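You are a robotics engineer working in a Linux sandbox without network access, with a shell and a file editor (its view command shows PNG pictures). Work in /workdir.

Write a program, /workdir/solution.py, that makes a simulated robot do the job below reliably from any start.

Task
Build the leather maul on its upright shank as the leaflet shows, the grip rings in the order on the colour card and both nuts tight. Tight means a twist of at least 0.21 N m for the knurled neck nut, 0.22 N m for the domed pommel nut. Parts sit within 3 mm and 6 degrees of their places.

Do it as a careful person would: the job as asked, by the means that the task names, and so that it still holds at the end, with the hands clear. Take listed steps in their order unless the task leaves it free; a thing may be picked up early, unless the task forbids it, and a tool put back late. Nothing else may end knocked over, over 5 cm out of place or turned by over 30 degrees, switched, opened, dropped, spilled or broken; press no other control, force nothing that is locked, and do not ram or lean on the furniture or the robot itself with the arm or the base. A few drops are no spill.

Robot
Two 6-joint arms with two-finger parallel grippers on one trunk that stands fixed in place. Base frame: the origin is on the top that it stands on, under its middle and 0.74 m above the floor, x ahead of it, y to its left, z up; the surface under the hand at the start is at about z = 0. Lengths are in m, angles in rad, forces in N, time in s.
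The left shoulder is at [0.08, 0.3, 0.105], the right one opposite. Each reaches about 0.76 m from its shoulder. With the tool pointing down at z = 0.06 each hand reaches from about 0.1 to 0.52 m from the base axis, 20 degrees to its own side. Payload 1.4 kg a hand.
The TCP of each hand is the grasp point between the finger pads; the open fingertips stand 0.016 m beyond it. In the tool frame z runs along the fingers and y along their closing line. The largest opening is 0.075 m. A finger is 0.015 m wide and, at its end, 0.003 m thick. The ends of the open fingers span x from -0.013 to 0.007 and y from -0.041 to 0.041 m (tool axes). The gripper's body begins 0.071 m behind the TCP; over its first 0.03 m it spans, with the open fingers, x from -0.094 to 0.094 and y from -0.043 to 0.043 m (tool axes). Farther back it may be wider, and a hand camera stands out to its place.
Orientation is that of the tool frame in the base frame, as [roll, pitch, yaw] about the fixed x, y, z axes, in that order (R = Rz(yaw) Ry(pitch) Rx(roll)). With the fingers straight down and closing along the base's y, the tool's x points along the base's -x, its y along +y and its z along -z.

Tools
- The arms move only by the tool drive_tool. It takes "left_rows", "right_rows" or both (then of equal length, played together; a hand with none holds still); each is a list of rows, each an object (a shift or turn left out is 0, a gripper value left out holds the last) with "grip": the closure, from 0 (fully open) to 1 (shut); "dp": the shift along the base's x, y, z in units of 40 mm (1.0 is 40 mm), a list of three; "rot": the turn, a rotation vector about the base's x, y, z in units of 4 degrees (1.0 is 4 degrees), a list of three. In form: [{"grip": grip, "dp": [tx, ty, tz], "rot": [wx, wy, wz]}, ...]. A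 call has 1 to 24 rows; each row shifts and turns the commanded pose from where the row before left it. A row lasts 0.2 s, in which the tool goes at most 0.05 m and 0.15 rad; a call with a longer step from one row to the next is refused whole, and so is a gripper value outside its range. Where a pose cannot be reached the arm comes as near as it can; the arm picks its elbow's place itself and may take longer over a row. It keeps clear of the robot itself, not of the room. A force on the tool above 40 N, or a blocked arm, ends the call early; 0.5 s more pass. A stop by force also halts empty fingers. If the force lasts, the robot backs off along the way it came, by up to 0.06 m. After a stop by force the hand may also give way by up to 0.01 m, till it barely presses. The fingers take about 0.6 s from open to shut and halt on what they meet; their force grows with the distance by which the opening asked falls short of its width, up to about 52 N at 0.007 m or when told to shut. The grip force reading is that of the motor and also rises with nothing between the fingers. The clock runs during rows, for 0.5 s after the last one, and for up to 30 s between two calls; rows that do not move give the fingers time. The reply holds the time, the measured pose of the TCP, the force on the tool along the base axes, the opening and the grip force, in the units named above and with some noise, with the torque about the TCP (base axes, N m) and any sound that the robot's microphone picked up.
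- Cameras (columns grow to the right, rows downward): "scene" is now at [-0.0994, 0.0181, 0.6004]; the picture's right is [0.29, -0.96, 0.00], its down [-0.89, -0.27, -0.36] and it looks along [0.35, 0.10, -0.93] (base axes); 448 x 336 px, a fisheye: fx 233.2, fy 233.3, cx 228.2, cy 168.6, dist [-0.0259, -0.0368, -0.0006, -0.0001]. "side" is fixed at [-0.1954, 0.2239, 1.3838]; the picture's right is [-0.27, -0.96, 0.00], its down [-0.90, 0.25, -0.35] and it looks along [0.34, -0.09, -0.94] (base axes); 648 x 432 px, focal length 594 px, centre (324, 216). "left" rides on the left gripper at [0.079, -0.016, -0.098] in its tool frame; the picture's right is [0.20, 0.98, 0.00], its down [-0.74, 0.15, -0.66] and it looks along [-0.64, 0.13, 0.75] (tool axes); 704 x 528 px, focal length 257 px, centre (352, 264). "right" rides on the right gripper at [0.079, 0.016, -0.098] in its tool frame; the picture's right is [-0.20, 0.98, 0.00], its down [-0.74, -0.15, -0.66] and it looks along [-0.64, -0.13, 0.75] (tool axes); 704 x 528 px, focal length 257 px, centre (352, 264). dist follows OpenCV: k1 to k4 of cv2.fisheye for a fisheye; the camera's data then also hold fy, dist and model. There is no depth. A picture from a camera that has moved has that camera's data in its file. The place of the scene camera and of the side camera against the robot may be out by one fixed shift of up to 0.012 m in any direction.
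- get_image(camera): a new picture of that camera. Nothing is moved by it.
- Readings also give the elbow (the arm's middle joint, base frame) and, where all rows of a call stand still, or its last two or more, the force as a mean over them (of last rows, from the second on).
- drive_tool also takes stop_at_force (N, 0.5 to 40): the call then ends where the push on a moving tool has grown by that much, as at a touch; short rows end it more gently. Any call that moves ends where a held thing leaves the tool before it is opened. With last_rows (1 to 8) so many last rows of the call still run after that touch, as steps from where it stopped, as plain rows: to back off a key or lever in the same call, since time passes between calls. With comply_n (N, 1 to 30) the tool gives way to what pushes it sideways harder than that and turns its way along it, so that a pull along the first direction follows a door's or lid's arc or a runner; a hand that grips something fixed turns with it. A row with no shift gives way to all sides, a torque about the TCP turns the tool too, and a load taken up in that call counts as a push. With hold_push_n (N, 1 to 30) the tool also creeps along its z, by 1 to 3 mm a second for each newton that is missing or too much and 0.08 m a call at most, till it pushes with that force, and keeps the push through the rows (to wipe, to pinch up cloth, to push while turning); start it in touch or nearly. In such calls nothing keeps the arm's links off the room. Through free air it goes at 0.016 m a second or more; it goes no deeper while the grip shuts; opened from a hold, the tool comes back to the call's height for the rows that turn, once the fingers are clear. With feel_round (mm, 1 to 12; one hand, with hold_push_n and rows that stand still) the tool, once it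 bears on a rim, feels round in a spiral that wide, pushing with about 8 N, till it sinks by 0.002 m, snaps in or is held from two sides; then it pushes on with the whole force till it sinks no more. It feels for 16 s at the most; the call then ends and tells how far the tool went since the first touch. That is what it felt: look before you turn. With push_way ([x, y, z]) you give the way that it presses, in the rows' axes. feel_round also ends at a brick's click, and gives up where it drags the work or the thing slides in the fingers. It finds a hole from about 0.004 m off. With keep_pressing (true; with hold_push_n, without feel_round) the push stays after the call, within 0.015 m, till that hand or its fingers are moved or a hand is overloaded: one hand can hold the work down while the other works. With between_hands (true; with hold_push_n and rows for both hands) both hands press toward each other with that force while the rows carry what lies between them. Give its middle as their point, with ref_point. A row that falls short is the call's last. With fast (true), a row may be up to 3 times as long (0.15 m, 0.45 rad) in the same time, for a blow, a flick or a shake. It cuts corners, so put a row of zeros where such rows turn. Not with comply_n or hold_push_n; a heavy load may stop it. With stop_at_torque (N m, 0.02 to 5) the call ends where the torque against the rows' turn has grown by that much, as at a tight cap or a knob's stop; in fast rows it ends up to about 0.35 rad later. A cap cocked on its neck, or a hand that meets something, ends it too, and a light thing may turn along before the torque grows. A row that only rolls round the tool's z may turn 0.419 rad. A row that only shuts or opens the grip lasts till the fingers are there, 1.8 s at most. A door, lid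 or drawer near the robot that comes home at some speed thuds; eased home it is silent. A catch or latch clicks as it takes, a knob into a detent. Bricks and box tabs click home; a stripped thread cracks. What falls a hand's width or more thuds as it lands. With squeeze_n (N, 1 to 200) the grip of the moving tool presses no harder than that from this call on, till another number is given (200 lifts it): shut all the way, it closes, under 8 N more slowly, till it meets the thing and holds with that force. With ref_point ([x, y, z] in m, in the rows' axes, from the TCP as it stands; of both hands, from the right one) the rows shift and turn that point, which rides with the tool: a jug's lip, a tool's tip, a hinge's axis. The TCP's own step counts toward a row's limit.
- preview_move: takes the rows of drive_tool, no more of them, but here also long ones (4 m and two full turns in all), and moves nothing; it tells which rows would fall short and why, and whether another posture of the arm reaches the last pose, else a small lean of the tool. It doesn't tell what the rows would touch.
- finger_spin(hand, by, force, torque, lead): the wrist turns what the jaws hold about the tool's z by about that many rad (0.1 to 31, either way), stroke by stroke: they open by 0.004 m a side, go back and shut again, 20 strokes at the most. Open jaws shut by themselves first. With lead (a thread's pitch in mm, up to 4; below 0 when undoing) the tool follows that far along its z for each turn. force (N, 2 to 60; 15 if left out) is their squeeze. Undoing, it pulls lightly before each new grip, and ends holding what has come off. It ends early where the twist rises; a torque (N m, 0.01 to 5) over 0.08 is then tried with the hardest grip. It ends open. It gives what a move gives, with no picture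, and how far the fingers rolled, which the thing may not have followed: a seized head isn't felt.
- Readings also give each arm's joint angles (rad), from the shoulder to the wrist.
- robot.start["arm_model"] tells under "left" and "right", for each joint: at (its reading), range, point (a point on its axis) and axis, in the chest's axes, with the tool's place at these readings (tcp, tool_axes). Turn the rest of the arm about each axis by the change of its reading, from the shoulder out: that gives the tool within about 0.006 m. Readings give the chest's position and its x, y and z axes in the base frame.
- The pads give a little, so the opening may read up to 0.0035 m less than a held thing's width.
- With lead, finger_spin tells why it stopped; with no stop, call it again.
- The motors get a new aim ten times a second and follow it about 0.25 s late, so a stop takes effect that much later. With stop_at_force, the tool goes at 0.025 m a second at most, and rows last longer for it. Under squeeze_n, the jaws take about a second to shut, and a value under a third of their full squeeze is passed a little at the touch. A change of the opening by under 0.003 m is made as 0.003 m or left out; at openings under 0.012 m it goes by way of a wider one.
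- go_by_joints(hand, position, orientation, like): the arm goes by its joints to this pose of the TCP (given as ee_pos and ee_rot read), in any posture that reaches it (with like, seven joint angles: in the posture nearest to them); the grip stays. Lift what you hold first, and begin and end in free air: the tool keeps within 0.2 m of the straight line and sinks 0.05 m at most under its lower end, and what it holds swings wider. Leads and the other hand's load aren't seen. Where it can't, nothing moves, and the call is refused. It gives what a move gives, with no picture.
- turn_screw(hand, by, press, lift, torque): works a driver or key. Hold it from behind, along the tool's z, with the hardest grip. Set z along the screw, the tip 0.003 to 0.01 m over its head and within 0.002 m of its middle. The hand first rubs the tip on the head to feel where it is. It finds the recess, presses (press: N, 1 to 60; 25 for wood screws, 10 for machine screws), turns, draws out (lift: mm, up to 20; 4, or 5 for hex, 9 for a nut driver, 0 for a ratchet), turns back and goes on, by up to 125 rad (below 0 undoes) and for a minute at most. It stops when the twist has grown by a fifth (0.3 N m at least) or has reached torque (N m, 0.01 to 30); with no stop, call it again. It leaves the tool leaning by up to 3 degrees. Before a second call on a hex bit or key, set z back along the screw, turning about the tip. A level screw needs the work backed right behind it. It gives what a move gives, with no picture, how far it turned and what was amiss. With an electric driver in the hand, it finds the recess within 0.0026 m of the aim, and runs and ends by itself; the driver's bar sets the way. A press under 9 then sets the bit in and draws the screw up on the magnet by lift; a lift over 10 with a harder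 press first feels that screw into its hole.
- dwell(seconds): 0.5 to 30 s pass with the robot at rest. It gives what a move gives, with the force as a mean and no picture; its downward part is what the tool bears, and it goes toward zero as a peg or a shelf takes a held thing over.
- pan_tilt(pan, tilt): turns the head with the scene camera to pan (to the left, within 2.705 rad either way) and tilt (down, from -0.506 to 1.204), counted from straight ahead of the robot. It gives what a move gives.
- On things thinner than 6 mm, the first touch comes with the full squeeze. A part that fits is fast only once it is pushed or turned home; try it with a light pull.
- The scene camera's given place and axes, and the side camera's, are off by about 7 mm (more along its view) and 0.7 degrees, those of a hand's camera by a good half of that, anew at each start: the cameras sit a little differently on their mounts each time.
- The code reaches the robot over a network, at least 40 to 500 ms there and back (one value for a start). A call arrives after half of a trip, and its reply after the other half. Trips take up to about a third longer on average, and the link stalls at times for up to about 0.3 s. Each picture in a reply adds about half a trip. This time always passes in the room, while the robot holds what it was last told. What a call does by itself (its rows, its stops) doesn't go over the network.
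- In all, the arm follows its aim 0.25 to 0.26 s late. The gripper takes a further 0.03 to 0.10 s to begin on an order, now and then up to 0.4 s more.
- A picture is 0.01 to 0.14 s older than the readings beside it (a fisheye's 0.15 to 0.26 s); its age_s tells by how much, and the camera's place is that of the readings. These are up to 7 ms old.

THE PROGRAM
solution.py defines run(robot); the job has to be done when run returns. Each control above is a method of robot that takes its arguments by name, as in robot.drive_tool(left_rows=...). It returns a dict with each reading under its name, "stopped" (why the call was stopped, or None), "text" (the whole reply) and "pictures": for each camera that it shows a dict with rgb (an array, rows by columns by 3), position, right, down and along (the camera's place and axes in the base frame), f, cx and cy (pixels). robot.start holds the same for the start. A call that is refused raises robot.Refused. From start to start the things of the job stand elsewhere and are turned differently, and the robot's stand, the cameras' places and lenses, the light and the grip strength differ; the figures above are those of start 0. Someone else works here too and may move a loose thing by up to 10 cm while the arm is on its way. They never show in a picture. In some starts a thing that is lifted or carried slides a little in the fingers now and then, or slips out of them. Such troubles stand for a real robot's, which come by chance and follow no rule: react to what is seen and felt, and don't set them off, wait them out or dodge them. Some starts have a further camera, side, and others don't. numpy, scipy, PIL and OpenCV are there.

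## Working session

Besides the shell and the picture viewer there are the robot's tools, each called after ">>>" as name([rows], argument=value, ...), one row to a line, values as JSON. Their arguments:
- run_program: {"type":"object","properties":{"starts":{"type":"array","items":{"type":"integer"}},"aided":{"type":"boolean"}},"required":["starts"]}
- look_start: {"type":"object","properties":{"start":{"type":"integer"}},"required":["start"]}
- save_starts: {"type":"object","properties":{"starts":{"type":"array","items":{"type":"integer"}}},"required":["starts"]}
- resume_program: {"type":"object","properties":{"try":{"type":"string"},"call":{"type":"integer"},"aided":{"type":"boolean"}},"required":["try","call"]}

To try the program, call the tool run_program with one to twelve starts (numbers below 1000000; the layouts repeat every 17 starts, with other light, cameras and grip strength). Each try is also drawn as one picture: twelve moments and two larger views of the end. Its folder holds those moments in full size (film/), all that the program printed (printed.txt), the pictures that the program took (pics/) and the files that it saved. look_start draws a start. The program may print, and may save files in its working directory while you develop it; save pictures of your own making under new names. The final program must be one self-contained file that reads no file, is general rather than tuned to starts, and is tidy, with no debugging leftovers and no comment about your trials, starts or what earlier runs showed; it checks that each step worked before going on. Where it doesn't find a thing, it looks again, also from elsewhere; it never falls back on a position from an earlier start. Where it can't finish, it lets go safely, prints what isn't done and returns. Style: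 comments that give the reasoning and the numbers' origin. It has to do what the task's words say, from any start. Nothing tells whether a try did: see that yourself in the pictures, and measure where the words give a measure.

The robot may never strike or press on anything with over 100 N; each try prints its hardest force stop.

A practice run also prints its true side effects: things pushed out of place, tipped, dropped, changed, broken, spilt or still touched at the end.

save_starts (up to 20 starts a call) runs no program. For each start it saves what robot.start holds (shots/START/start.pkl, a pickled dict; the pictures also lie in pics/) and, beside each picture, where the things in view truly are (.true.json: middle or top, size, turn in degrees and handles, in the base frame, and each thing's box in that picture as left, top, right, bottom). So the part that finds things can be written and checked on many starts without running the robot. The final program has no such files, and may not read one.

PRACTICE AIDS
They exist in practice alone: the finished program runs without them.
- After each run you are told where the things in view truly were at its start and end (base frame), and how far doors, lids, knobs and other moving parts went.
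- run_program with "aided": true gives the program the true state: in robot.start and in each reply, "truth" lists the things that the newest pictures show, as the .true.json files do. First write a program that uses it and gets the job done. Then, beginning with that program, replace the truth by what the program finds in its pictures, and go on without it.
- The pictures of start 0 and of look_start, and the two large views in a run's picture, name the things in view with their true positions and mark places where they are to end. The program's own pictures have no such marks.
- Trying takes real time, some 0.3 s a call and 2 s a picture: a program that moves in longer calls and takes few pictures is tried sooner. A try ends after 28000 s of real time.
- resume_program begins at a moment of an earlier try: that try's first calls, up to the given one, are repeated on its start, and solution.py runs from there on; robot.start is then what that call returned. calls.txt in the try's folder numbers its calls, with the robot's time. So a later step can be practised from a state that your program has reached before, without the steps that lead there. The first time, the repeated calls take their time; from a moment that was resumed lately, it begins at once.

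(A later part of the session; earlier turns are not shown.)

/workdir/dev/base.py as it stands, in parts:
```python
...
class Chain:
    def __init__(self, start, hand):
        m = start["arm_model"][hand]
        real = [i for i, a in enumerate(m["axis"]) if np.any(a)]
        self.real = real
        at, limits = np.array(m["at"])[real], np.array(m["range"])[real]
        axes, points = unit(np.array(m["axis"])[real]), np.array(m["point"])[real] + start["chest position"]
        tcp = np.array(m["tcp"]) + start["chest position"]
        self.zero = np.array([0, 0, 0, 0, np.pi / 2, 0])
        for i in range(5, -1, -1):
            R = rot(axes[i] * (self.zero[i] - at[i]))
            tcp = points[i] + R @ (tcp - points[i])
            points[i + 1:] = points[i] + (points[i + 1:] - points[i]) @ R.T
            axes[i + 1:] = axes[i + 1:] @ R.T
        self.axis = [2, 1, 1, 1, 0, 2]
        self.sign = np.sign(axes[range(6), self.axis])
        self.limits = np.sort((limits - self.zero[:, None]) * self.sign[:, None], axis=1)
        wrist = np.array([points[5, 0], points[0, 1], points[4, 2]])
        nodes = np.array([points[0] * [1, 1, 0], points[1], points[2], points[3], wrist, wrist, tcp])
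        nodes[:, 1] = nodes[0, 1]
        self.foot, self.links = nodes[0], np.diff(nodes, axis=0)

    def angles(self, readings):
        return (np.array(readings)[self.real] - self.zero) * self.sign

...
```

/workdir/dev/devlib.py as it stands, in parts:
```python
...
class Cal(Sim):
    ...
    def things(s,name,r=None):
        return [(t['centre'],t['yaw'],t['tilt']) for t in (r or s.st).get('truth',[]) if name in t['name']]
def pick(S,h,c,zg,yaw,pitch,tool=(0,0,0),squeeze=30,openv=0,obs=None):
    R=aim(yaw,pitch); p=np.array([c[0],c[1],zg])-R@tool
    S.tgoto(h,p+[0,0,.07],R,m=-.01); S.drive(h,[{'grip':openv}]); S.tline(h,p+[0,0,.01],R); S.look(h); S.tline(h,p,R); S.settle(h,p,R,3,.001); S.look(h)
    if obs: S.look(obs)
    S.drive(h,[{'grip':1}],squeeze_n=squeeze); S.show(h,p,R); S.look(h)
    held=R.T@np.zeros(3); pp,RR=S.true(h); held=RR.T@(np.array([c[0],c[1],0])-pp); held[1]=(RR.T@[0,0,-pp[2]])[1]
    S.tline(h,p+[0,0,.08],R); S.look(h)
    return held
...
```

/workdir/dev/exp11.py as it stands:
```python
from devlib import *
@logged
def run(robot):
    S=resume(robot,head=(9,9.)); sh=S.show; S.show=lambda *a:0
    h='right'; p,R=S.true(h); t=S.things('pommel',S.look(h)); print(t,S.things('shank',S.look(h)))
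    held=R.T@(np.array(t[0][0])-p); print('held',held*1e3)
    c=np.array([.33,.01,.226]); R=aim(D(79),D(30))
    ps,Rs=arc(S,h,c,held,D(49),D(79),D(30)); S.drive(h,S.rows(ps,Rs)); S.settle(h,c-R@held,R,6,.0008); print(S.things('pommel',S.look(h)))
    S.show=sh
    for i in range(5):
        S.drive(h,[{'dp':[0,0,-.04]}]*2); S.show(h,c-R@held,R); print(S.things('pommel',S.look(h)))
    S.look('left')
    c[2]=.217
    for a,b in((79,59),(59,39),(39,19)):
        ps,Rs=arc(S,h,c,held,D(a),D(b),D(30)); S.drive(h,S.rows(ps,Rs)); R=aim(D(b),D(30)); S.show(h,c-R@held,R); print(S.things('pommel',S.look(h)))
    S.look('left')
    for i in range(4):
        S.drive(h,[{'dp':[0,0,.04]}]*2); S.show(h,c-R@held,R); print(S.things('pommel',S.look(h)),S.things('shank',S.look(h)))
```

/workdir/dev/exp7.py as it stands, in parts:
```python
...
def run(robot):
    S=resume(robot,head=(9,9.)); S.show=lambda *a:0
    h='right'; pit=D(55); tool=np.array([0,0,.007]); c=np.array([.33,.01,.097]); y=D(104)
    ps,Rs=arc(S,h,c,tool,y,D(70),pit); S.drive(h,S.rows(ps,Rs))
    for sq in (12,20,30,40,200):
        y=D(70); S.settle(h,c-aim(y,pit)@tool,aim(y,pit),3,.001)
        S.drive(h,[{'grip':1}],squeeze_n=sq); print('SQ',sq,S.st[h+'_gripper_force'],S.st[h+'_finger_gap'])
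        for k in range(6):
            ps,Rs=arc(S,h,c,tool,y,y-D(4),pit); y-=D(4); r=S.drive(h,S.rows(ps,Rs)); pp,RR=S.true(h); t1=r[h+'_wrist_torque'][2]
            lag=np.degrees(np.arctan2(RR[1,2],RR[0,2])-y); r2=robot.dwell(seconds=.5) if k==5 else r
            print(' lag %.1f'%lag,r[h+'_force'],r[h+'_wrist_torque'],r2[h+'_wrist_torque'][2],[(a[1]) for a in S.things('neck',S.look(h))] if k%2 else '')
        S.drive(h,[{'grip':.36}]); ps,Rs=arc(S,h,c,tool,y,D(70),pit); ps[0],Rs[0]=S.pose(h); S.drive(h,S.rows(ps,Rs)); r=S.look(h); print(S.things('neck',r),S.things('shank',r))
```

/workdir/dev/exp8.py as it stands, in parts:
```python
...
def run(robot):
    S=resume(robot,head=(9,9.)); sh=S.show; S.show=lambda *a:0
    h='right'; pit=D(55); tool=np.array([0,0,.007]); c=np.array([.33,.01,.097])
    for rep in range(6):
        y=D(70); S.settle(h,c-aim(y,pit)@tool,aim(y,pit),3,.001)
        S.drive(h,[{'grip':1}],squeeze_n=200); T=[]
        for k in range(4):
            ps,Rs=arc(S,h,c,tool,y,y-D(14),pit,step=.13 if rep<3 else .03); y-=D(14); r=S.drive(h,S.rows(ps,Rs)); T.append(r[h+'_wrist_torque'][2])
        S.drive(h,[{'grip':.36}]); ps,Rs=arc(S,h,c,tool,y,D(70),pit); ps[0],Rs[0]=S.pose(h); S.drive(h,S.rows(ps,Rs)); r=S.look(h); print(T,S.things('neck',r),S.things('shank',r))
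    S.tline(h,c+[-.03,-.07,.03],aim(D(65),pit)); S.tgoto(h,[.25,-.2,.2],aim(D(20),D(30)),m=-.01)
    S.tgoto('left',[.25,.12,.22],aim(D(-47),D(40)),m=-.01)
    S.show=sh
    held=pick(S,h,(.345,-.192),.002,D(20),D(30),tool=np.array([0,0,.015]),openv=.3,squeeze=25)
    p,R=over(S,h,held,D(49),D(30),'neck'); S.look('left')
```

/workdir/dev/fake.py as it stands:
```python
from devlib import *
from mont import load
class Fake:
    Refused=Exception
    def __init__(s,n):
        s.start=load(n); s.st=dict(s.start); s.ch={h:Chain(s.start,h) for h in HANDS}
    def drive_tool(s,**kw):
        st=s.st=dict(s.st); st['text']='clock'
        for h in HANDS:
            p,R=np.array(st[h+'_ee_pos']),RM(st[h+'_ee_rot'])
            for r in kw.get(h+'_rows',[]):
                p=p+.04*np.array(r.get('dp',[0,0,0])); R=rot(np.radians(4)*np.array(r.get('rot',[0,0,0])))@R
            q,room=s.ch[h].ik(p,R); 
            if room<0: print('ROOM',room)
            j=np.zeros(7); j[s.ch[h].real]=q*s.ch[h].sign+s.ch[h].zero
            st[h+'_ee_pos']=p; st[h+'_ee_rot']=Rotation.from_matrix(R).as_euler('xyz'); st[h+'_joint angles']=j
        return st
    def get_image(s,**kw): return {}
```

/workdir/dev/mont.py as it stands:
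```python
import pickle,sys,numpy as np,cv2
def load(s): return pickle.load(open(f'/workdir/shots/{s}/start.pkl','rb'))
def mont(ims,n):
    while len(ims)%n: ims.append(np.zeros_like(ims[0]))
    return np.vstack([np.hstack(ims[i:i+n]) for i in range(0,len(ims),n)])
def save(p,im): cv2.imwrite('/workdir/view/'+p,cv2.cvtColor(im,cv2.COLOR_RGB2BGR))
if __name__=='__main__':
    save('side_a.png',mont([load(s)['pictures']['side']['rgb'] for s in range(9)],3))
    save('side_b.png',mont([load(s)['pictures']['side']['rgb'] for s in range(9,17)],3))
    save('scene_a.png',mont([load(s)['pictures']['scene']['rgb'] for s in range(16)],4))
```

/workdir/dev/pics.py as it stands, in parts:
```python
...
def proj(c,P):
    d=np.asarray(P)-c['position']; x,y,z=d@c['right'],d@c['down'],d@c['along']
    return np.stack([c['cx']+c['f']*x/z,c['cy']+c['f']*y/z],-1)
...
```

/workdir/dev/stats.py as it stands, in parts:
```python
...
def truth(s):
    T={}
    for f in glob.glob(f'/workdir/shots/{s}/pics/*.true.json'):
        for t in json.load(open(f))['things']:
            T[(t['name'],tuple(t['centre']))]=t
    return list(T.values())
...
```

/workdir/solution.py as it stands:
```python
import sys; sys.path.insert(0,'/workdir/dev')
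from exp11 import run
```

View /workdir/view/a.png

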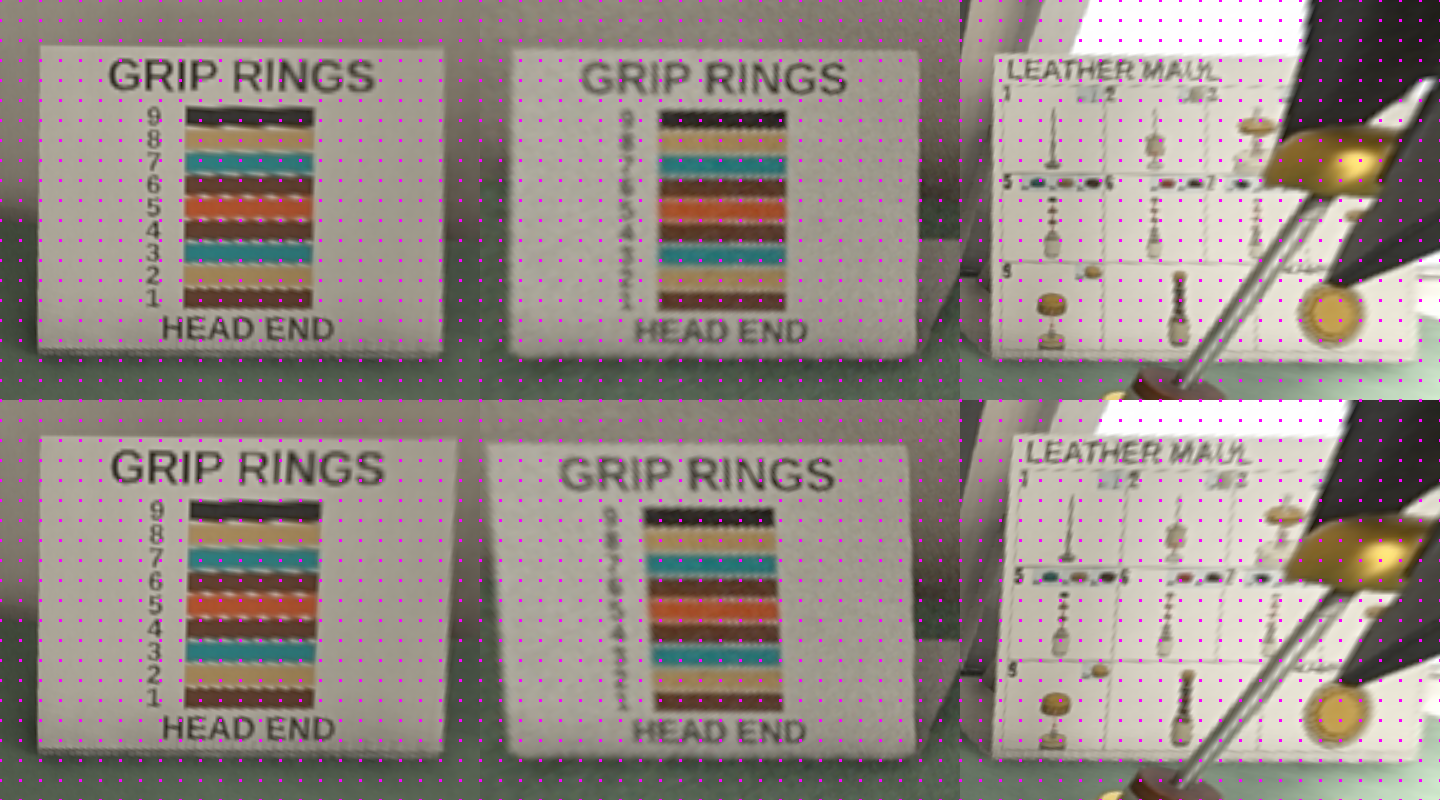

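```bash
mkdir -p /workdir/src; cd /workdir/src
cat > p1_arm.py <<'EOF'
import cv2
import numpy as np
from scipy.ndimage import maximum_filter
from scipy.optimize import linear_sum_assignment
from scipy.spatial.distance import cdist
from scipy.spatial.transform import Rotation

UP = np.array([0.0, 0.0, 1.0])
DEG = np.pi / 180


class Trouble(Exception):
    """A step that did not work; the text says which."""


# ---------------------------------------------------------------------------- geometry

def norm(v):
    return np.linalg.norm(v, axis=-1)


def unit(v):
    return v / np.maximum(norm(v), 1e-12)[..., None]


def rot(vector):
    return Rotation.from_rotvec(vector).as_matrix()


def rotvec(R):
    return Rotation.from_matrix(R).as_rotvec()


def turn(axis, angle):
    """Rotations about x, y or z (0, 1, 2) for an array of angles."""
    i, j = (axis + 1) % 3, (axis + 2) % 3
    R = np.zeros(np.shape(angle) + (3, 3))
    R[..., axis, axis] = 1
    R[..., i, i] = R[..., j, j] = np.cos(angle)
    R[..., j, i] = np.sin(angle)
    R[..., i, j] = -R[..., j, i]
    return R


def aim(yaw, pitch):
    """Tool axes with the closing line level and the fingers `pitch` up from straight down,
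    leaning toward the compass direction `yaw`."""
    return turn(2, yaw) @ turn(1, np.pi - pitch)


def at_height(xy, z):
    xy = np.asarray(xy)[..., :2]
    return np.concatenate([xy, np.zeros(xy.shape[:-1] + (1,)) + np.asarray(z)[..., None]], -1)


def grid(*axes):
    return np.stack(np.meshgrid(*axes, indexing="ij"), -1).reshape(-1, len(axes))


def picture_pose(picture):
    axes = np.array([picture["right"], picture["down"], picture["along"]]).T
    return np.array(picture["position"], float), Rotation.from_matrix(axes).as_matrix()


# ---------------------------------------------------------------------------- one arm

# Balls that cover the gripper, as x, y, z, radius in tool axes: the data sheet's spans, and
# the fingers' taper as the hand's own camera shows it. A finger's y counts from its pad.
FINGER_BALLS = np.array([[-0.003, 0.002, 0.010, 0.009], [-0.005, 0.004, -0.006, 0.012],
                         [-0.012, 0.008, -0.028, 0.017], [-0.008, 0.013, -0.058, 0.019],
                         [-0.045, 0.013, -0.058, 0.024]])
BODY_BALLS = np.array([[-0.019, 0.022, -0.092, 0.028], [-0.019, -0.022, -0.092, 0.028],
                       [-0.069, 0.022, -0.092, 0.028], [-0.069, -0.022, -0.092, 0.028],
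                       [-0.044, 0.0, -0.125, 0.036], [-0.044, 0.0, -0.170, 0.055]])
FULL_GAP = 0.075


class Arm:
    """Kinematics of one arm, as read and as it truly stands.

    Joint angles q always mean readings. The true pose differs from the read one by degrees
    and centimetres; `errors` describes that and is estimated from the arm's own pictures:
    6 joint offsets, sag per N m of joints 2 to 4, shift (3) and tilt (2) of the foot, and
    shift (3) and turn (3) of the camera on its mount. SPREAD is the size expected of each.
    """

    SPREAD = np.r_[np.array([1, 1.5, 1.5, 4, 2, 4, 0.15, 0.25, 0.5]) * DEG, 0.02, 0.02, 0.006,
                   [0.4 * DEG] * 2, [0.004] * 3, [0.35 * DEG] * 3]
    AXES = (2, 1, 1, 1, 0, 2)

    def __init__(self, start, hand):
        self.hand = hand
        self.errors = np.zeros(len(self.SPREAD))
        self.load = None
        self._measure(start["arm_model"][hand], np.array(start["chest position"]))
        self.read(start)
        p, R = self.fk(self.q)
        eye, eye_axes = picture_pose(start["pictures"][hand])
        self.eye, self.eye_axes = R.T @ (eye - p), R.T @ eye_axes
        self.poses = self._free_poses()

    def _measure(self, model, chest):
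        """Link vectors, from the maker's model turned back to where the arm stands straight up."""
        used = [i for i, axis in enumerate(model["axis"]) if np.any(axis)]
        axes, points = unit(np.array(model["axis"])[used]), np.array(model["point"])[used] + chest
        tcp = np.array(model["tcp"]) + chest
        straight = np.array([0, 0, 0, 0, np.pi / 2, 0])
        for i in reversed(range(6)):
            R = rot(axes[i] * (straight[i] - model["at"][used[i]]))
            tcp = points[i] + R @ (tcp - points[i])
            points[i + 1:] = points[i] + (points[i + 1:] - points[i]) @ R.T
            axes[i + 1:] = axes[i + 1:] @ R.T
        sign = np.sign(axes[range(6), self.AXES])
        self.limits = np.sort((np.array(model["range"])[used] - straight[:, None]) * sign[:, None])
        wrist = [points[5, 0], 0, points[4, 2]]
        nodes = np.array([points[0] * [1, 1, 0], *points[1:4], wrist, wrist, tcp])
        nodes[:, 1] = points[0, 1]
        self.foot, self.links = nodes[0], np.diff(nodes, axis=0)

    def _free_poses(self):
        """A fixed spread of postures above the table, to look from and to route through."""
        low = [0.10, -110 * DEG, 0.10, -70 * DEG, -15 * DEG, -20 * DEG]
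        high = [0.45, 110 * DEG, 0.40, 70 * DEG, 65 * DEG, 20 * DEG]
        reach, bearing, z, yaw, pitch, roll = np.random.default_rng(0).uniform(low, high, (30000, 6)).T
        p = self.foot + np.c_[reach * np.cos(bearing), reach * np.sin(bearing), z]
        q, room = self.ik(p, aim(bearing + yaw, pitch) @ turn(2, roll))
        # Nothing is known of the room beside and behind the table, so the hand stays over it.
        return q[(room > 0.12) & (abs(p[:, 1]) < 0.52) & (p[:, 0] > 0.08)]

    def read(self, reply):
        R = Rotation.from_euler("xyz", reply[self.hand + "_ee_rot"]).as_matrix()
        self.q = self.ik(np.array(reply[self.hand + "_ee_pos"]), R)[0]
        self.gap = reply[self.hand + "_finger_gap"]
        self.force = np.array(reply[self.hand + "_force"])
        self.torque = np.array(reply[self.hand + "_wrist_torque"])

    def _chain(self, q):
        """Places of foot, joints and TCP, and the tool's axes."""
        R, points = np.eye(3), [self.foot + np.zeros(q.shape[:-1] + (3,))]
        for i, axis in enumerate(self.AXES):
            R = R @ turn(axis, q[..., i])
            points.append(points[-1] + R @ self.links[i])
        return np.stack(points, -2), R

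    def fk(self, q):
        points, R = self._chain(q)
        return points[..., -1, :], R

    def ik(self, p, R):
        """Elbow-up joint angles, and the room (rad) left to the nearest limit."""
        wrist = p - R @ self.links[5] - self.foot
        q1 = np.arctan2(wrist[..., 1], wrist[..., 0])
        M = turn(2, -q1) @ R
        lean = np.arctan2(M[..., 0, 2], M[..., 2, 2]) % (2 * np.pi)
        q5 = -np.arcsin(np.clip(M[..., 1, 2], -1, 1))
        q6 = np.arctan2(M[..., 1, 0], M[..., 1, 1])
        x = norm(wrist[..., :2]) - self.links[0, 0] - self.links[3, 2] * np.sin(lean)
        z = wrist[..., 2] - self.links[0, 2] - self.links[3, 2] * np.cos(lean)
        a, b = norm(self.links[1:3])
        bend = np.arccos(np.clip((x * x + z * z - a * a - b * b) / (2 * a * b), -1, 1))
        q2 = np.arctan2(x, z) - np.arctan2(b * np.sin(bend), a + b * np.cos(bend))
        q3 = bend - np.arctan2(self.links[2, 0], self.links[2, 2])
        q = np.stack([q1, q2, q3, lean - q2 - q3, q5, q6], -1)
        return q, self.room(q)

    def room(self, q):
        # Under 0.55 rad on joint 3 the elbow is nearly straight and the arm steers badly.
        return np.minimum(np.minimum(q - self.limits[:, 0], self.limits[:, 1] - q).min(-1), q[..., 2] - 0.55)

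    def _bend(self, q, errors):
        """True joint angles less read ones. Weights (N m at full lever) are rough guesses for an
        arm of this size; the estimated sag makes up for them."""
        hand = 1.3 * np.sin(q[..., 1:4].sum(-1))
        forearm = 4.8 * np.sin(q[..., 1:3].sum(-1) + np.arctan2(self.links[2, 0], self.links[2, 2]))
        upper_arm = 8.0 * np.sin(q[..., 1])
        bend = np.zeros(q.shape) + errors[:6]
        bend[..., 1:4] += errors[6:9] * np.stack([hand + forearm + upper_arm, hand + forearm, hand], -1)
        return bend

    def skeleton(self, q, errors=None):
        errors = self.errors if errors is None else errors
        points, R = self._chain(q + self._bend(q, errors))
        tilt = rot([*errors[12:14], 0])
        return self.foot + errors[9:12] + (points - self.foot) @ tilt.T, tilt @ R

    def tool(self, q=None, errors=None):
        """Where the TCP truly is, and the tool's true axes."""
        points, R = self.skeleton(self.q if q is None else q, errors)
        return points[..., -1, :], R

    def camera(self, q=None, errors=None):
        errors = self.errors if errors is None else errors
        p, R = self.tool(q, errors)
        return p + R @ (self.eye + errors[14:17]), R @ rot(errors[17:20]) @ self.eye_axes

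    def solve(self, p, R):
        """Readings at which the tool truly stands at p, R, and their room."""
        tilt = rot([*self.errors[12:14], 0])
        true, room = self.ik(self.foot + (p - self.foot - self.errors[9:12]) @ tilt, tilt.T @ R)
        q = true - self._bend(true - self._bend(true, self.errors), self.errors)
        return q, np.minimum(room + 0.1, self.room(q))

    def hand_balls(self, gap):
        """Fingers first, then body, camera and what is carried."""
        finger = FINGER_BALLS + [0, gap / 2, 0, 0]
        balls = [finger, finger * [1, -1, 1, 1], BODY_BALLS, [[*self.eye, 0.024]]]
        if self.load:
            balls.append([[*self.load.centre, self.load.shape.bulk]])
        return np.concatenate(balls)

    def balls(self, q=None, gap=None):
        """Centres and radii of balls that cover the hand and then, five each, forearm and upper arm."""
        points, R = self.skeleton(self.q if q is None else q)
        hand = self.hand_balls(self.gap if gap is None else gap)
        along = np.linspace(1, 0.2, 5)[:, None]
        centres = [points[..., 6:, :] + hand[:, :3] @ np.swapaxes(R, -1, -2)]
        centres += [points[..., [i], :] * (1 - along) + points[..., [i + 1], :] * along for i in (2, 1)]
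        return np.concatenate(centres, -2), np.r_[hand[:, 3], [0.045] * 10]
EOF
cat > chk1.py <<'EOF'
import sys; sys.path[:0]=['/workdir/dev']
from p1_arm import *
from mont import load
import time
s=load(3); t=time.time(); a=Arm(s,'left'); print(time.time()-t,len(a.poses),a.q,a.eye,a.balls()[0].shape,a.balls(a.poses[:5])[0].shape)
a.errors=a.SPREAD*.7; p,R=a.tool(a.poses[:4]); print(abs(a.solve(p,R)[0]-a.poses[:4]).max(), a.solve(p,R)[1])
for r in (.55,.58,.6,.62): print(r,a.solve(np.array([.06+r,.3,.015]),aim(0.,35*DEG)))
EOF
export OMP_NUM_THREADS=1; python3 chk1.py
```

```text
0.030272722244262695 6509 [-0.00639969  0.45021939  1.36274958  1.35357918  0.00773769 -0.00580539] [ 0.07837032 -0.01669111 -0.09812274] (27, 3) (5, 27, 3)
0.0004633840449908 [0.32092519 0.46520944 0.57685569 0.34365142]
0.55 (array([-0.03985023,  0.66761994,  1.355535  ,  0.37559105, -0.03639816,
       -0.07424044]), np.float64(0.805534996798775))
0.58 (array([-0.0382115 ,  0.79414315,  1.13078056,  0.47203098, -0.03545178,
       -0.07290251]), np.float64(0.5807805568981259))
0.6 (array([-0.03722282,  0.89418298,  0.94656172,  0.5550714 , -0.03488079,
       -0.07209533]), np.float64(0.3965617220941118))
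0.62 (array([-0.03630655,  1.02345325,  0.70102992,  0.67030119, -0.03435162,
       -0.07134727]), np.float64(0.15102991617542072))
```

```bash
cd /workdir/src
cat > p2_room.py <<'EOF'
from p1_arm import *  # build


# ---------------------------------------------------------------------------- the things

class Shape:
    """A turned part, given by its outline as (radius, height) pairs in mm."""

    def __init__(self, name, *outline):
        self.name = name
        self.profile = np.array(outline) / 1000
        self.radius, self.height = self.profile.max(0)
        self.bulk = np.hypot(self.radius, self.height / 2)
        angle = np.linspace(0, 2 * np.pi, 48, endpoint=False)
        self.points = np.array([[r * np.cos(a), r * np.sin(a), z - self.height / 2]
                                for r, z in self.profile for a in angle])


# Sizes of the kit, measured in calibrated pictures.
HEAD = Shape("head", (25, 0), (28, 3), (28, 57), (25, 60))
WIDE_WASHER = Shape("wide washer", (22, 0), (23, 1), (23, 7), (22, 8))
NECK_NUT = Shape("neck nut", (15.5, 0), (16.3, 1), (16.3, 13), (15.5, 14))
RING = Shape("ring", (15, 0), (16, 1), (16, 9), (15, 10))
SMALL_WASHER = Shape("small washer", (15, 0), (16, 1), (16, 7), (15, 8))
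POMMEL = Shape("pommel nut", (14, 0), (17, 4), (18, 10), (17, 15), (14, 19), (7, 22))
SOCKET = Shape("socket", (33, 0), (33, 12))
PLATE = np.array([0.09, 0.12, 0.008])    # the board under the socket
SOCKET_TOP = 0.020
TIP = 0.211                              # height of the shank's upper end
ROD = 0.004                              # radius of its upper half
LEAN = 30 * DEG                          # card and leaflet lean back by this


class Box:
    """An upright box. `size` is along its heading, across it, and up."""

    def __init__(self, xy, yaw, size):
        self.xy, self.yaw, self.size = np.array(xy, float), yaw, np.array(size)

    def local(self, points):
        return (points - at_height(self.xy, 0)) @ turn(2, self.yaw)

    def distance(self, points):
        return norm(np.maximum(abs(self.local(points)) - self.size * [0.5, 0.5, 1], 0))


class Sign(Box):
    """Card or leaflet: a sheet that leans back over its foot and faces against its heading."""

    def distance(self, points):
        x, _, z = np.moveaxis(self.local(points), -1, 0)
        return np.maximum(super().distance(points), z * np.sin(LEAN) - (x + self.size[0] / 2) * np.cos(LEAN))

    def face(self, right, up):
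        """Points of the sheet, counted from the middle of its lower edge."""
        local = np.stack(np.broadcast_arrays(up * np.sin(LEAN) - self.size[0] / 2, -right, up * np.cos(LEAN)), -1)
        return at_height(self.xy, 0) + local @ turn(2, self.yaw).T


CARD_SIZE = (0.100, 0.200, 0.135)
LEAFLET_SIZE = (0.193, 0.420, 0.265)


class Room:
    """What is known to stand on the table, and how far points are from it."""

    def __init__(self, start):
        self.arms = [Arm(start, hand) for hand in ("left", "right")]
        self.things = []
        self.card = self.leaflet = self.plate = None
        self.built = SOCKET_TOP           # how high the shank is filled

    def other(self, arm):
        return self.arms[arm is self.arms[0]]

    def posts(self, skip=None):
        """Upright cylinders as x, y, radius, top."""
        posts = [(-0.02, 0, 0.06, 0.25), (-0.07, 0, 0.06, 0.7)]      # the head's mast leans back
        for thing in self.things:
            if thing is skip:
                continue
            if thing.shape is SOCKET:
                posts += [(*thing.xy, 0.033, min(self.built, 0.088)), (*thing.xy, 0.019, self.built),
                          (*thing.xy, 0.008, TIP)]
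            else:
                posts.append((*thing.xy, thing.shape.radius, thing.shape.height))
        return np.array(posts)

    def distance(self, points, skip=None):
        """Distance to all but the table top and the arms."""
        posts = self.posts(skip)
        nearest = cylinder_distance(points, posts)
        base_plates = [Box(arm.foot[:2] + arm.errors[9:11], 0, (0.072, 0.2, 0.006)) for arm in self.arms]
        for box in (self.card, self.leaflet, self.plate, *base_plates):
            if box:
                nearest = np.minimum(nearest, box.distance(points))
        return nearest

    def arm_distance(self, points, arm):
        centres, radii = arm.balls()
        nearest = (cdist(points.reshape(-1, 3), centres) - radii).min(1).reshape(points.shape[:-1])
        return np.minimum(nearest, self.base_distance(points, arm))

    @staticmethod
    def base_distance(points, arm):
        return cylinder_distance(points, np.array([[*arm.foot[:2] + arm.errors[9:11] + [0.005, 0], 0.05, 0.15]]))

    def clearance(self, arm, q, gap=None, touching=None, alone=False):
        """Free space around the arm at postures q. With `touching`, fingers and load may meet
        that thing and the table; with `alone`, the other arm is taken to be out of the way."""
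        centres, radii = arm.balls(q, gap)
        hand = len(radii) - 10
        free = np.minimum(self.distance(centres), centres[..., 2])
        if touching:
            working = list(range(2 * len(FINGER_BALLS))) + [hand - 1] * bool(arm.load)
            free[..., working] = self.distance(centres[..., working, :], touching)
        if not alone:
            free = np.minimum(free, self.arm_distance(centres, self.other(arm)))
        upper_arm = norm(centres[..., :hand, None, :] - centres[..., None, -5:, :]).min(-1) - 0.035
        own = np.minimum(upper_arm, self.base_distance(centres[..., :hand, :], arm))
        free[..., :hand] = np.minimum(free[..., :hand], own)
        return (free - radii).min(-1)

    def in_sight(self, eye, points, arms, stop_short=0.05):
        """Whether the lines from `eye` to the points are free of the things and of these arms."""
        rays = points - eye
        along = np.linspace(0.035, norm(rays) - stop_short, 40)
        samples = eye + along[..., None] * unit(rays)
        free = self.distance(samples)
        for arm in arms:
            free = np.minimum(free, self.arm_distance(samples, arm))
        return free.min(0) > 0


def cylinder_distance(points, posts):
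    flat = points.reshape(-1, 3)
    beside = np.maximum(cdist(flat[:, :2], posts[:, :2]) - posts[:, 2], 0)
    above = np.maximum(flat[:, 2:] - posts[:, 3], 0)
    return np.sqrt((beside * beside + above * above).min(1)).reshape(points.shape[:-1])
EOF
cat > p5_move.py <<'EOF'
from p2_room import *  # build


# ---------------------------------------------------------------------------- moving

class Mover:
    """Drives the arms along free paths."""

    MARGIN = 0.02      # the soft joints leave the tool up to about a centimetre off its path

    def __init__(self, robot, room):
        self.robot, self.room = robot, room

    def drive(self, arm, rows, **options):
        """Play the rows; returns why they were cut short, or None."""
        for first in range(0, len(rows), 24):
            reply = self.robot.drive_tool(**{arm.hand + "_rows": rows[first:first + 24]}, **options)
            for each in self.room.arms:
                each.read(reply)
            if reply["stopped"]:
                return reply["stopped"]
        return None

    def follow(self, arm, postures, **options):
        """Go through the postures, one row each, and come to rest. The rows count from where
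        the arm is read, so whatever the command was ahead of it (friction, load) is kept."""
        p, R = arm.fk(np.vstack([arm.q, postures]))
        turns = rotvec(R[1:] @ np.swapaxes(R[:-1], 1, 2))
        rows = [{"dp": (shift / 0.04).tolist(), "rot": (angle / (4 * DEG)).tolist()}
                for shift, angle in zip(np.diff(p, axis=0), turns)]
        return self.drive(arm, rows + [{}], **options)

    def grip(self, arm, gap, squeeze=None):
        options = {"squeeze_n": squeeze} if squeeze else {}
        self.drive(arm, [{"grip": float(np.clip(1 - gap / FULL_GAP, 0, 1))}], **options)

    def slide(self, arm, p, R, step=0.015):
        """Straight to the true pose p, R, by `step` a row."""
        p0, R0 = arm.tool()
        angle = rotvec(R @ R0.T)
        count = int(max(norm(p - p0) / step, norm(angle) / 0.1)) + 1
        part = np.arange(1, count + 1)[:, None] / count
        postures, room = arm.solve(p0 + part * (p - p0), rot(part * angle) @ R0)
        if room[-1] < -0.02:
            raise Trouble(f"the {arm.hand} arm cannot reach there")
        stopped = self.follow(arm, postures)
        if stopped:
            raise Trouble(f"the {arm.hand} arm was stopped ({stopped})")

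    def settle(self, arm, p, R, within, tries=5):
        """Repeat the last bit of a move until friction has let the tool arrive."""
        for _ in range(tries):
            if norm(arm.tool()[0] - p) < within:
                return True
            self.slide(arm, p, R)
        return norm(arm.tool()[0] - p) < within

    def route(self, arm, goal):
        """Postures through which straight joint moves lead to the goal, or None."""
        ends = np.array([arm.q, goal])
        at_ends = self.room.clearance(arm, ends) - 0.002

        def free(a, b):
            q = a + np.linspace(0, 1, 34)[1:-1, None, None] * (b - a)
            # Close to an end that is itself tight, the path only has to gain space gradually.
            needed = (at_ends + 0.04 * norm(q[..., None, :] - ends)).min(-1)
            return (self.room.clearance(arm, q) > np.minimum(needed, self.MARGIN)).all(0)

        if free(ends[:1], ends[1:])[0]:
            return [goal]
        detour = norm(arm.poses - ends[0]) + norm(arm.poses - goal)
        vias = arm.poses[np.argsort(detour)[:1500:3]]
        vias = vias[self.room.clearance(arm, vias) > 1.5 * self.MARGIN][:200]
        from_start, to_goal = [], []
        for first in range(0, len(vias), 20):
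            some = vias[first:first + 20]
            a, b = free(ends[0], some), free(some, goal)
            if (a & b).any():
                return [some[np.argmax(a & b)], goal]
            from_start += list(some[a])
            to_goal += list(some[b])
        for via in from_start[:15] if to_goal else []:
            joined = free(via, np.array(to_goal[:20]))
            if joined.any():
                return [via, to_goal[np.argmax(joined)], goal]
        return None

    def travel(self, arm, goal):
        """Go to the posture by a free route; False if there is none."""
        route = self.route(arm, goal)
        for q in route or []:
            p, R = arm.fk(np.linspace(arm.q, q, 30))
            length = norm(np.diff(p, axis=0)).max() * 29
            angle = norm(rotvec(R[1:] @ np.swapaxes(R[:-1], 1, 2))).max() * 29
            # Easing in and out peaks at pi/2 of the mean step; a row allows 0.05 m and 0.15 rad.
            count = int(np.pi / 2 * max(length / 0.04, angle / 0.14)) + 1
            eased = (1 - np.cos(np.pi * np.arange(1, count + 1) / count)) / 2
            stopped = self.follow(arm, arm.q + eased[:, None] * (q - arm.q))
            if stopped:
                raise Trouble(f"the {arm.hand} arm was stopped on its way ({stopped})")
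        return route is not None

    def go_to_best(self, arm, postures, merit, accept=lambda q: True, margin=0.03):
        """Travel to the free posture of highest merit (above 0) that is accepted."""
        order = np.argsort(-merit)[:min(600, np.count_nonzero(merit > 0))]
        routes = 0
        for q in postures[order][self.room.clearance(arm, postures[order]) > margin] if len(order) else []:
            if accept(q):
                if self.travel(arm, q):
                    return True
                routes += 1
                if routes == 4:
                    break
        return False
EOF
cat > collect.py <<'EOF'
import sys; sys.path[:0]=['/workdir/dev']
from p5_move import *
from devlib import logged
import stats, os, re, pickle
from types import SimpleNamespace as NS
SH={'maul head':HEAD,'wide brass washer':WIDE_WASHER,'leather grip ring':RING,'small brass washer':SMALL_WASHER,'knurled neck nut':NECK_NUT,'domed pommel nut':POMMEL,'maul shank':SOCKET}
def fill(room,T,seen):
    for t in T or []:
        k=(t['name'],tuple(t['centre']))
        if k in seen: continue
        seen[k]=t
        if t['name'] in SH: room.things.append(NS(xy=np.array(t['centre'][:2]),shape=SH[t['name']]))
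        elif t['name']=='leaflet': room.leaflet=Sign(t['centre'][:2],(t['yaw']+90)*DEG,LEAFLET_SIZE)
        elif t['name']=='colour card': room.card=Sign(t['centre'][:2],(t['yaw']+90)*DEG,CARD_SIZE)
def framed(arm,q,pts):
    p,R=arm.camera(q); d=np.einsum('npk,nkj->npj',pts-p[:,None],R); u=d[...,:2]/np.maximum(d[...,2:],1e-3)
    return (abs(u[...,0])<1.25)&(u[...,1]>-.92)&((u[...,1]<-.3)|((abs(u[...,0])>.7)&(u[...,1]<0))), norm(d), p[:,None,2]/norm(d)
@logged
def run(robot):
    room=Room(robot.start); M=Mover(robot,room); seen={}; fill(room,robot.start.get('truth'),seen)
    for arm in room.arms:
        p,R=arm.tool(); M.slide(arm,p+[0,0,.05],R,step=.03); M.slide(arm,at_height(p,.27),aim(0.,32*DEG),step=.03)
        s=np.sign(arm.foot[1]); M.slide(arm,np.array([.24,s*.44,.27]),aim(s*38*DEG,32*DEG),step=.03)
    for pan in (.45,-.45,0):
        robot.pan_tilt(pan=pan,tilt=1.0); fill(room,robot.get_image(camera='scene').get('truth'),seen)
    if not any(t.shape is SOCKET for t in room.things): room.things.append(NS(xy=np.array([.33,.01]),shape=SOCKET)); print('no shank')
    if not room.leaflet: room.leaflet=Sign((.54,-.1),0,(.193,1.,.265)); print('no leaflet')
    if not room.card: room.card=Sign((.52,.3),0,(.1,.6,.135)); print('no card')
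    cells=at_height(grid(np.arange(.02,.56,.04),np.arange(-.6,.61,.04)),0)
    for arm in room.arms:
        home=arm.q.copy(); w=np.exp(-(norm(cells[:,:2]-[.3,np.mean([t.xy[1] for t in room.things])])/.3)**2)
        Q=arm.poses[:1500]; ok,dist,s=framed(arm,Q,cells); see=ok*np.clip((.5-dist)/.2,0,1)*np.clip((s-.4)/.2,0,1)
        for i in range(7):
            if not M.go_to_best(arm,Q,see@w,margin=.05): print('no view'); break
            fill(room,robot.get_image(camera=arm.hand).get('truth'),seen)
            k=np.argmin(norm(Q-arm.q)); w=w*(1-.75*see[k]); see[norm(Q-Q[k])<.5]=0
        if not M.travel(arm,home): print('no home')
    pickle.dump(seen,open('seen.pkl','wb'))
EOF
cat > ../solution.py <<'EOF'
import sys; sys.path.insert(0,'/workdir/src')
from collect import run
EOF
cat > dry.py <<'EOF'
import sys,time; sys.path[:0]=['/workdir/dev']
from fake import Fake
import stats, collect, os
os.chdir('/tmp')
for n in (0,1,8,14):
    f=Fake(n); f.start['truth']=stats.truth(n); f.pan_tilt=lambda **k:{}
    t=time.time(); collect.run(f); print(n,time.time()-t)
EOF
export OMP_NUM_THREADS=1; python3 dry.py
```

```text
Traceback (most recent call last):
  File "/workdir/src/dry.py", line 7, in <module>
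    t=time.time(); collect.run(f); print(n,time.time()-t)
                   ~~~~~~~~~~~^^^
  File "/workdir/dev/devlib.py", line 18, in run
    try: fn(L)
         ~~^^^
  File "/workdir/src/collect.py", line 22, in run
    p,R=arm.tool(); M.slide(arm,p+[0,0,.05],R,step=.03); M.slide(arm,at_height(p,.27),aim(0.,32*DEG),step=.03)
                    ~~~~~~~^^^^^^^^^^^^^^^^^^^^^^^^^^^^
  File "/workdir/src/p5_move.py", line 45, in slide
    raise Trouble(f"the {arm.hand} arm cannot reach there")
p1_arm.Trouble: the left arm cannot reach there
```

```bash
cd /workdir/src; sed -i 's/M.slide(arm,p+\[0,0,.05\],R,step=.03); M.slide(arm,at_height(p,.27),aim(0.,32\*DEG),step=.03)/M.slide(arm,at_height(p,.27),aim(0.,38*DEG),step=.03)/; s/aim(s\*38\*DEG,32\*DEG)/aim(s*38*DEG,35*DEG)/' collect.py; export OMP_NUM_THREADS=1; python3 dry.py
```

```text
no shank
0 0.8396453857421875
no shank
1 0.7645902633666992
no leaflet
8 0.7335741519927979
no leaflet
14 0.9030697345733643
```

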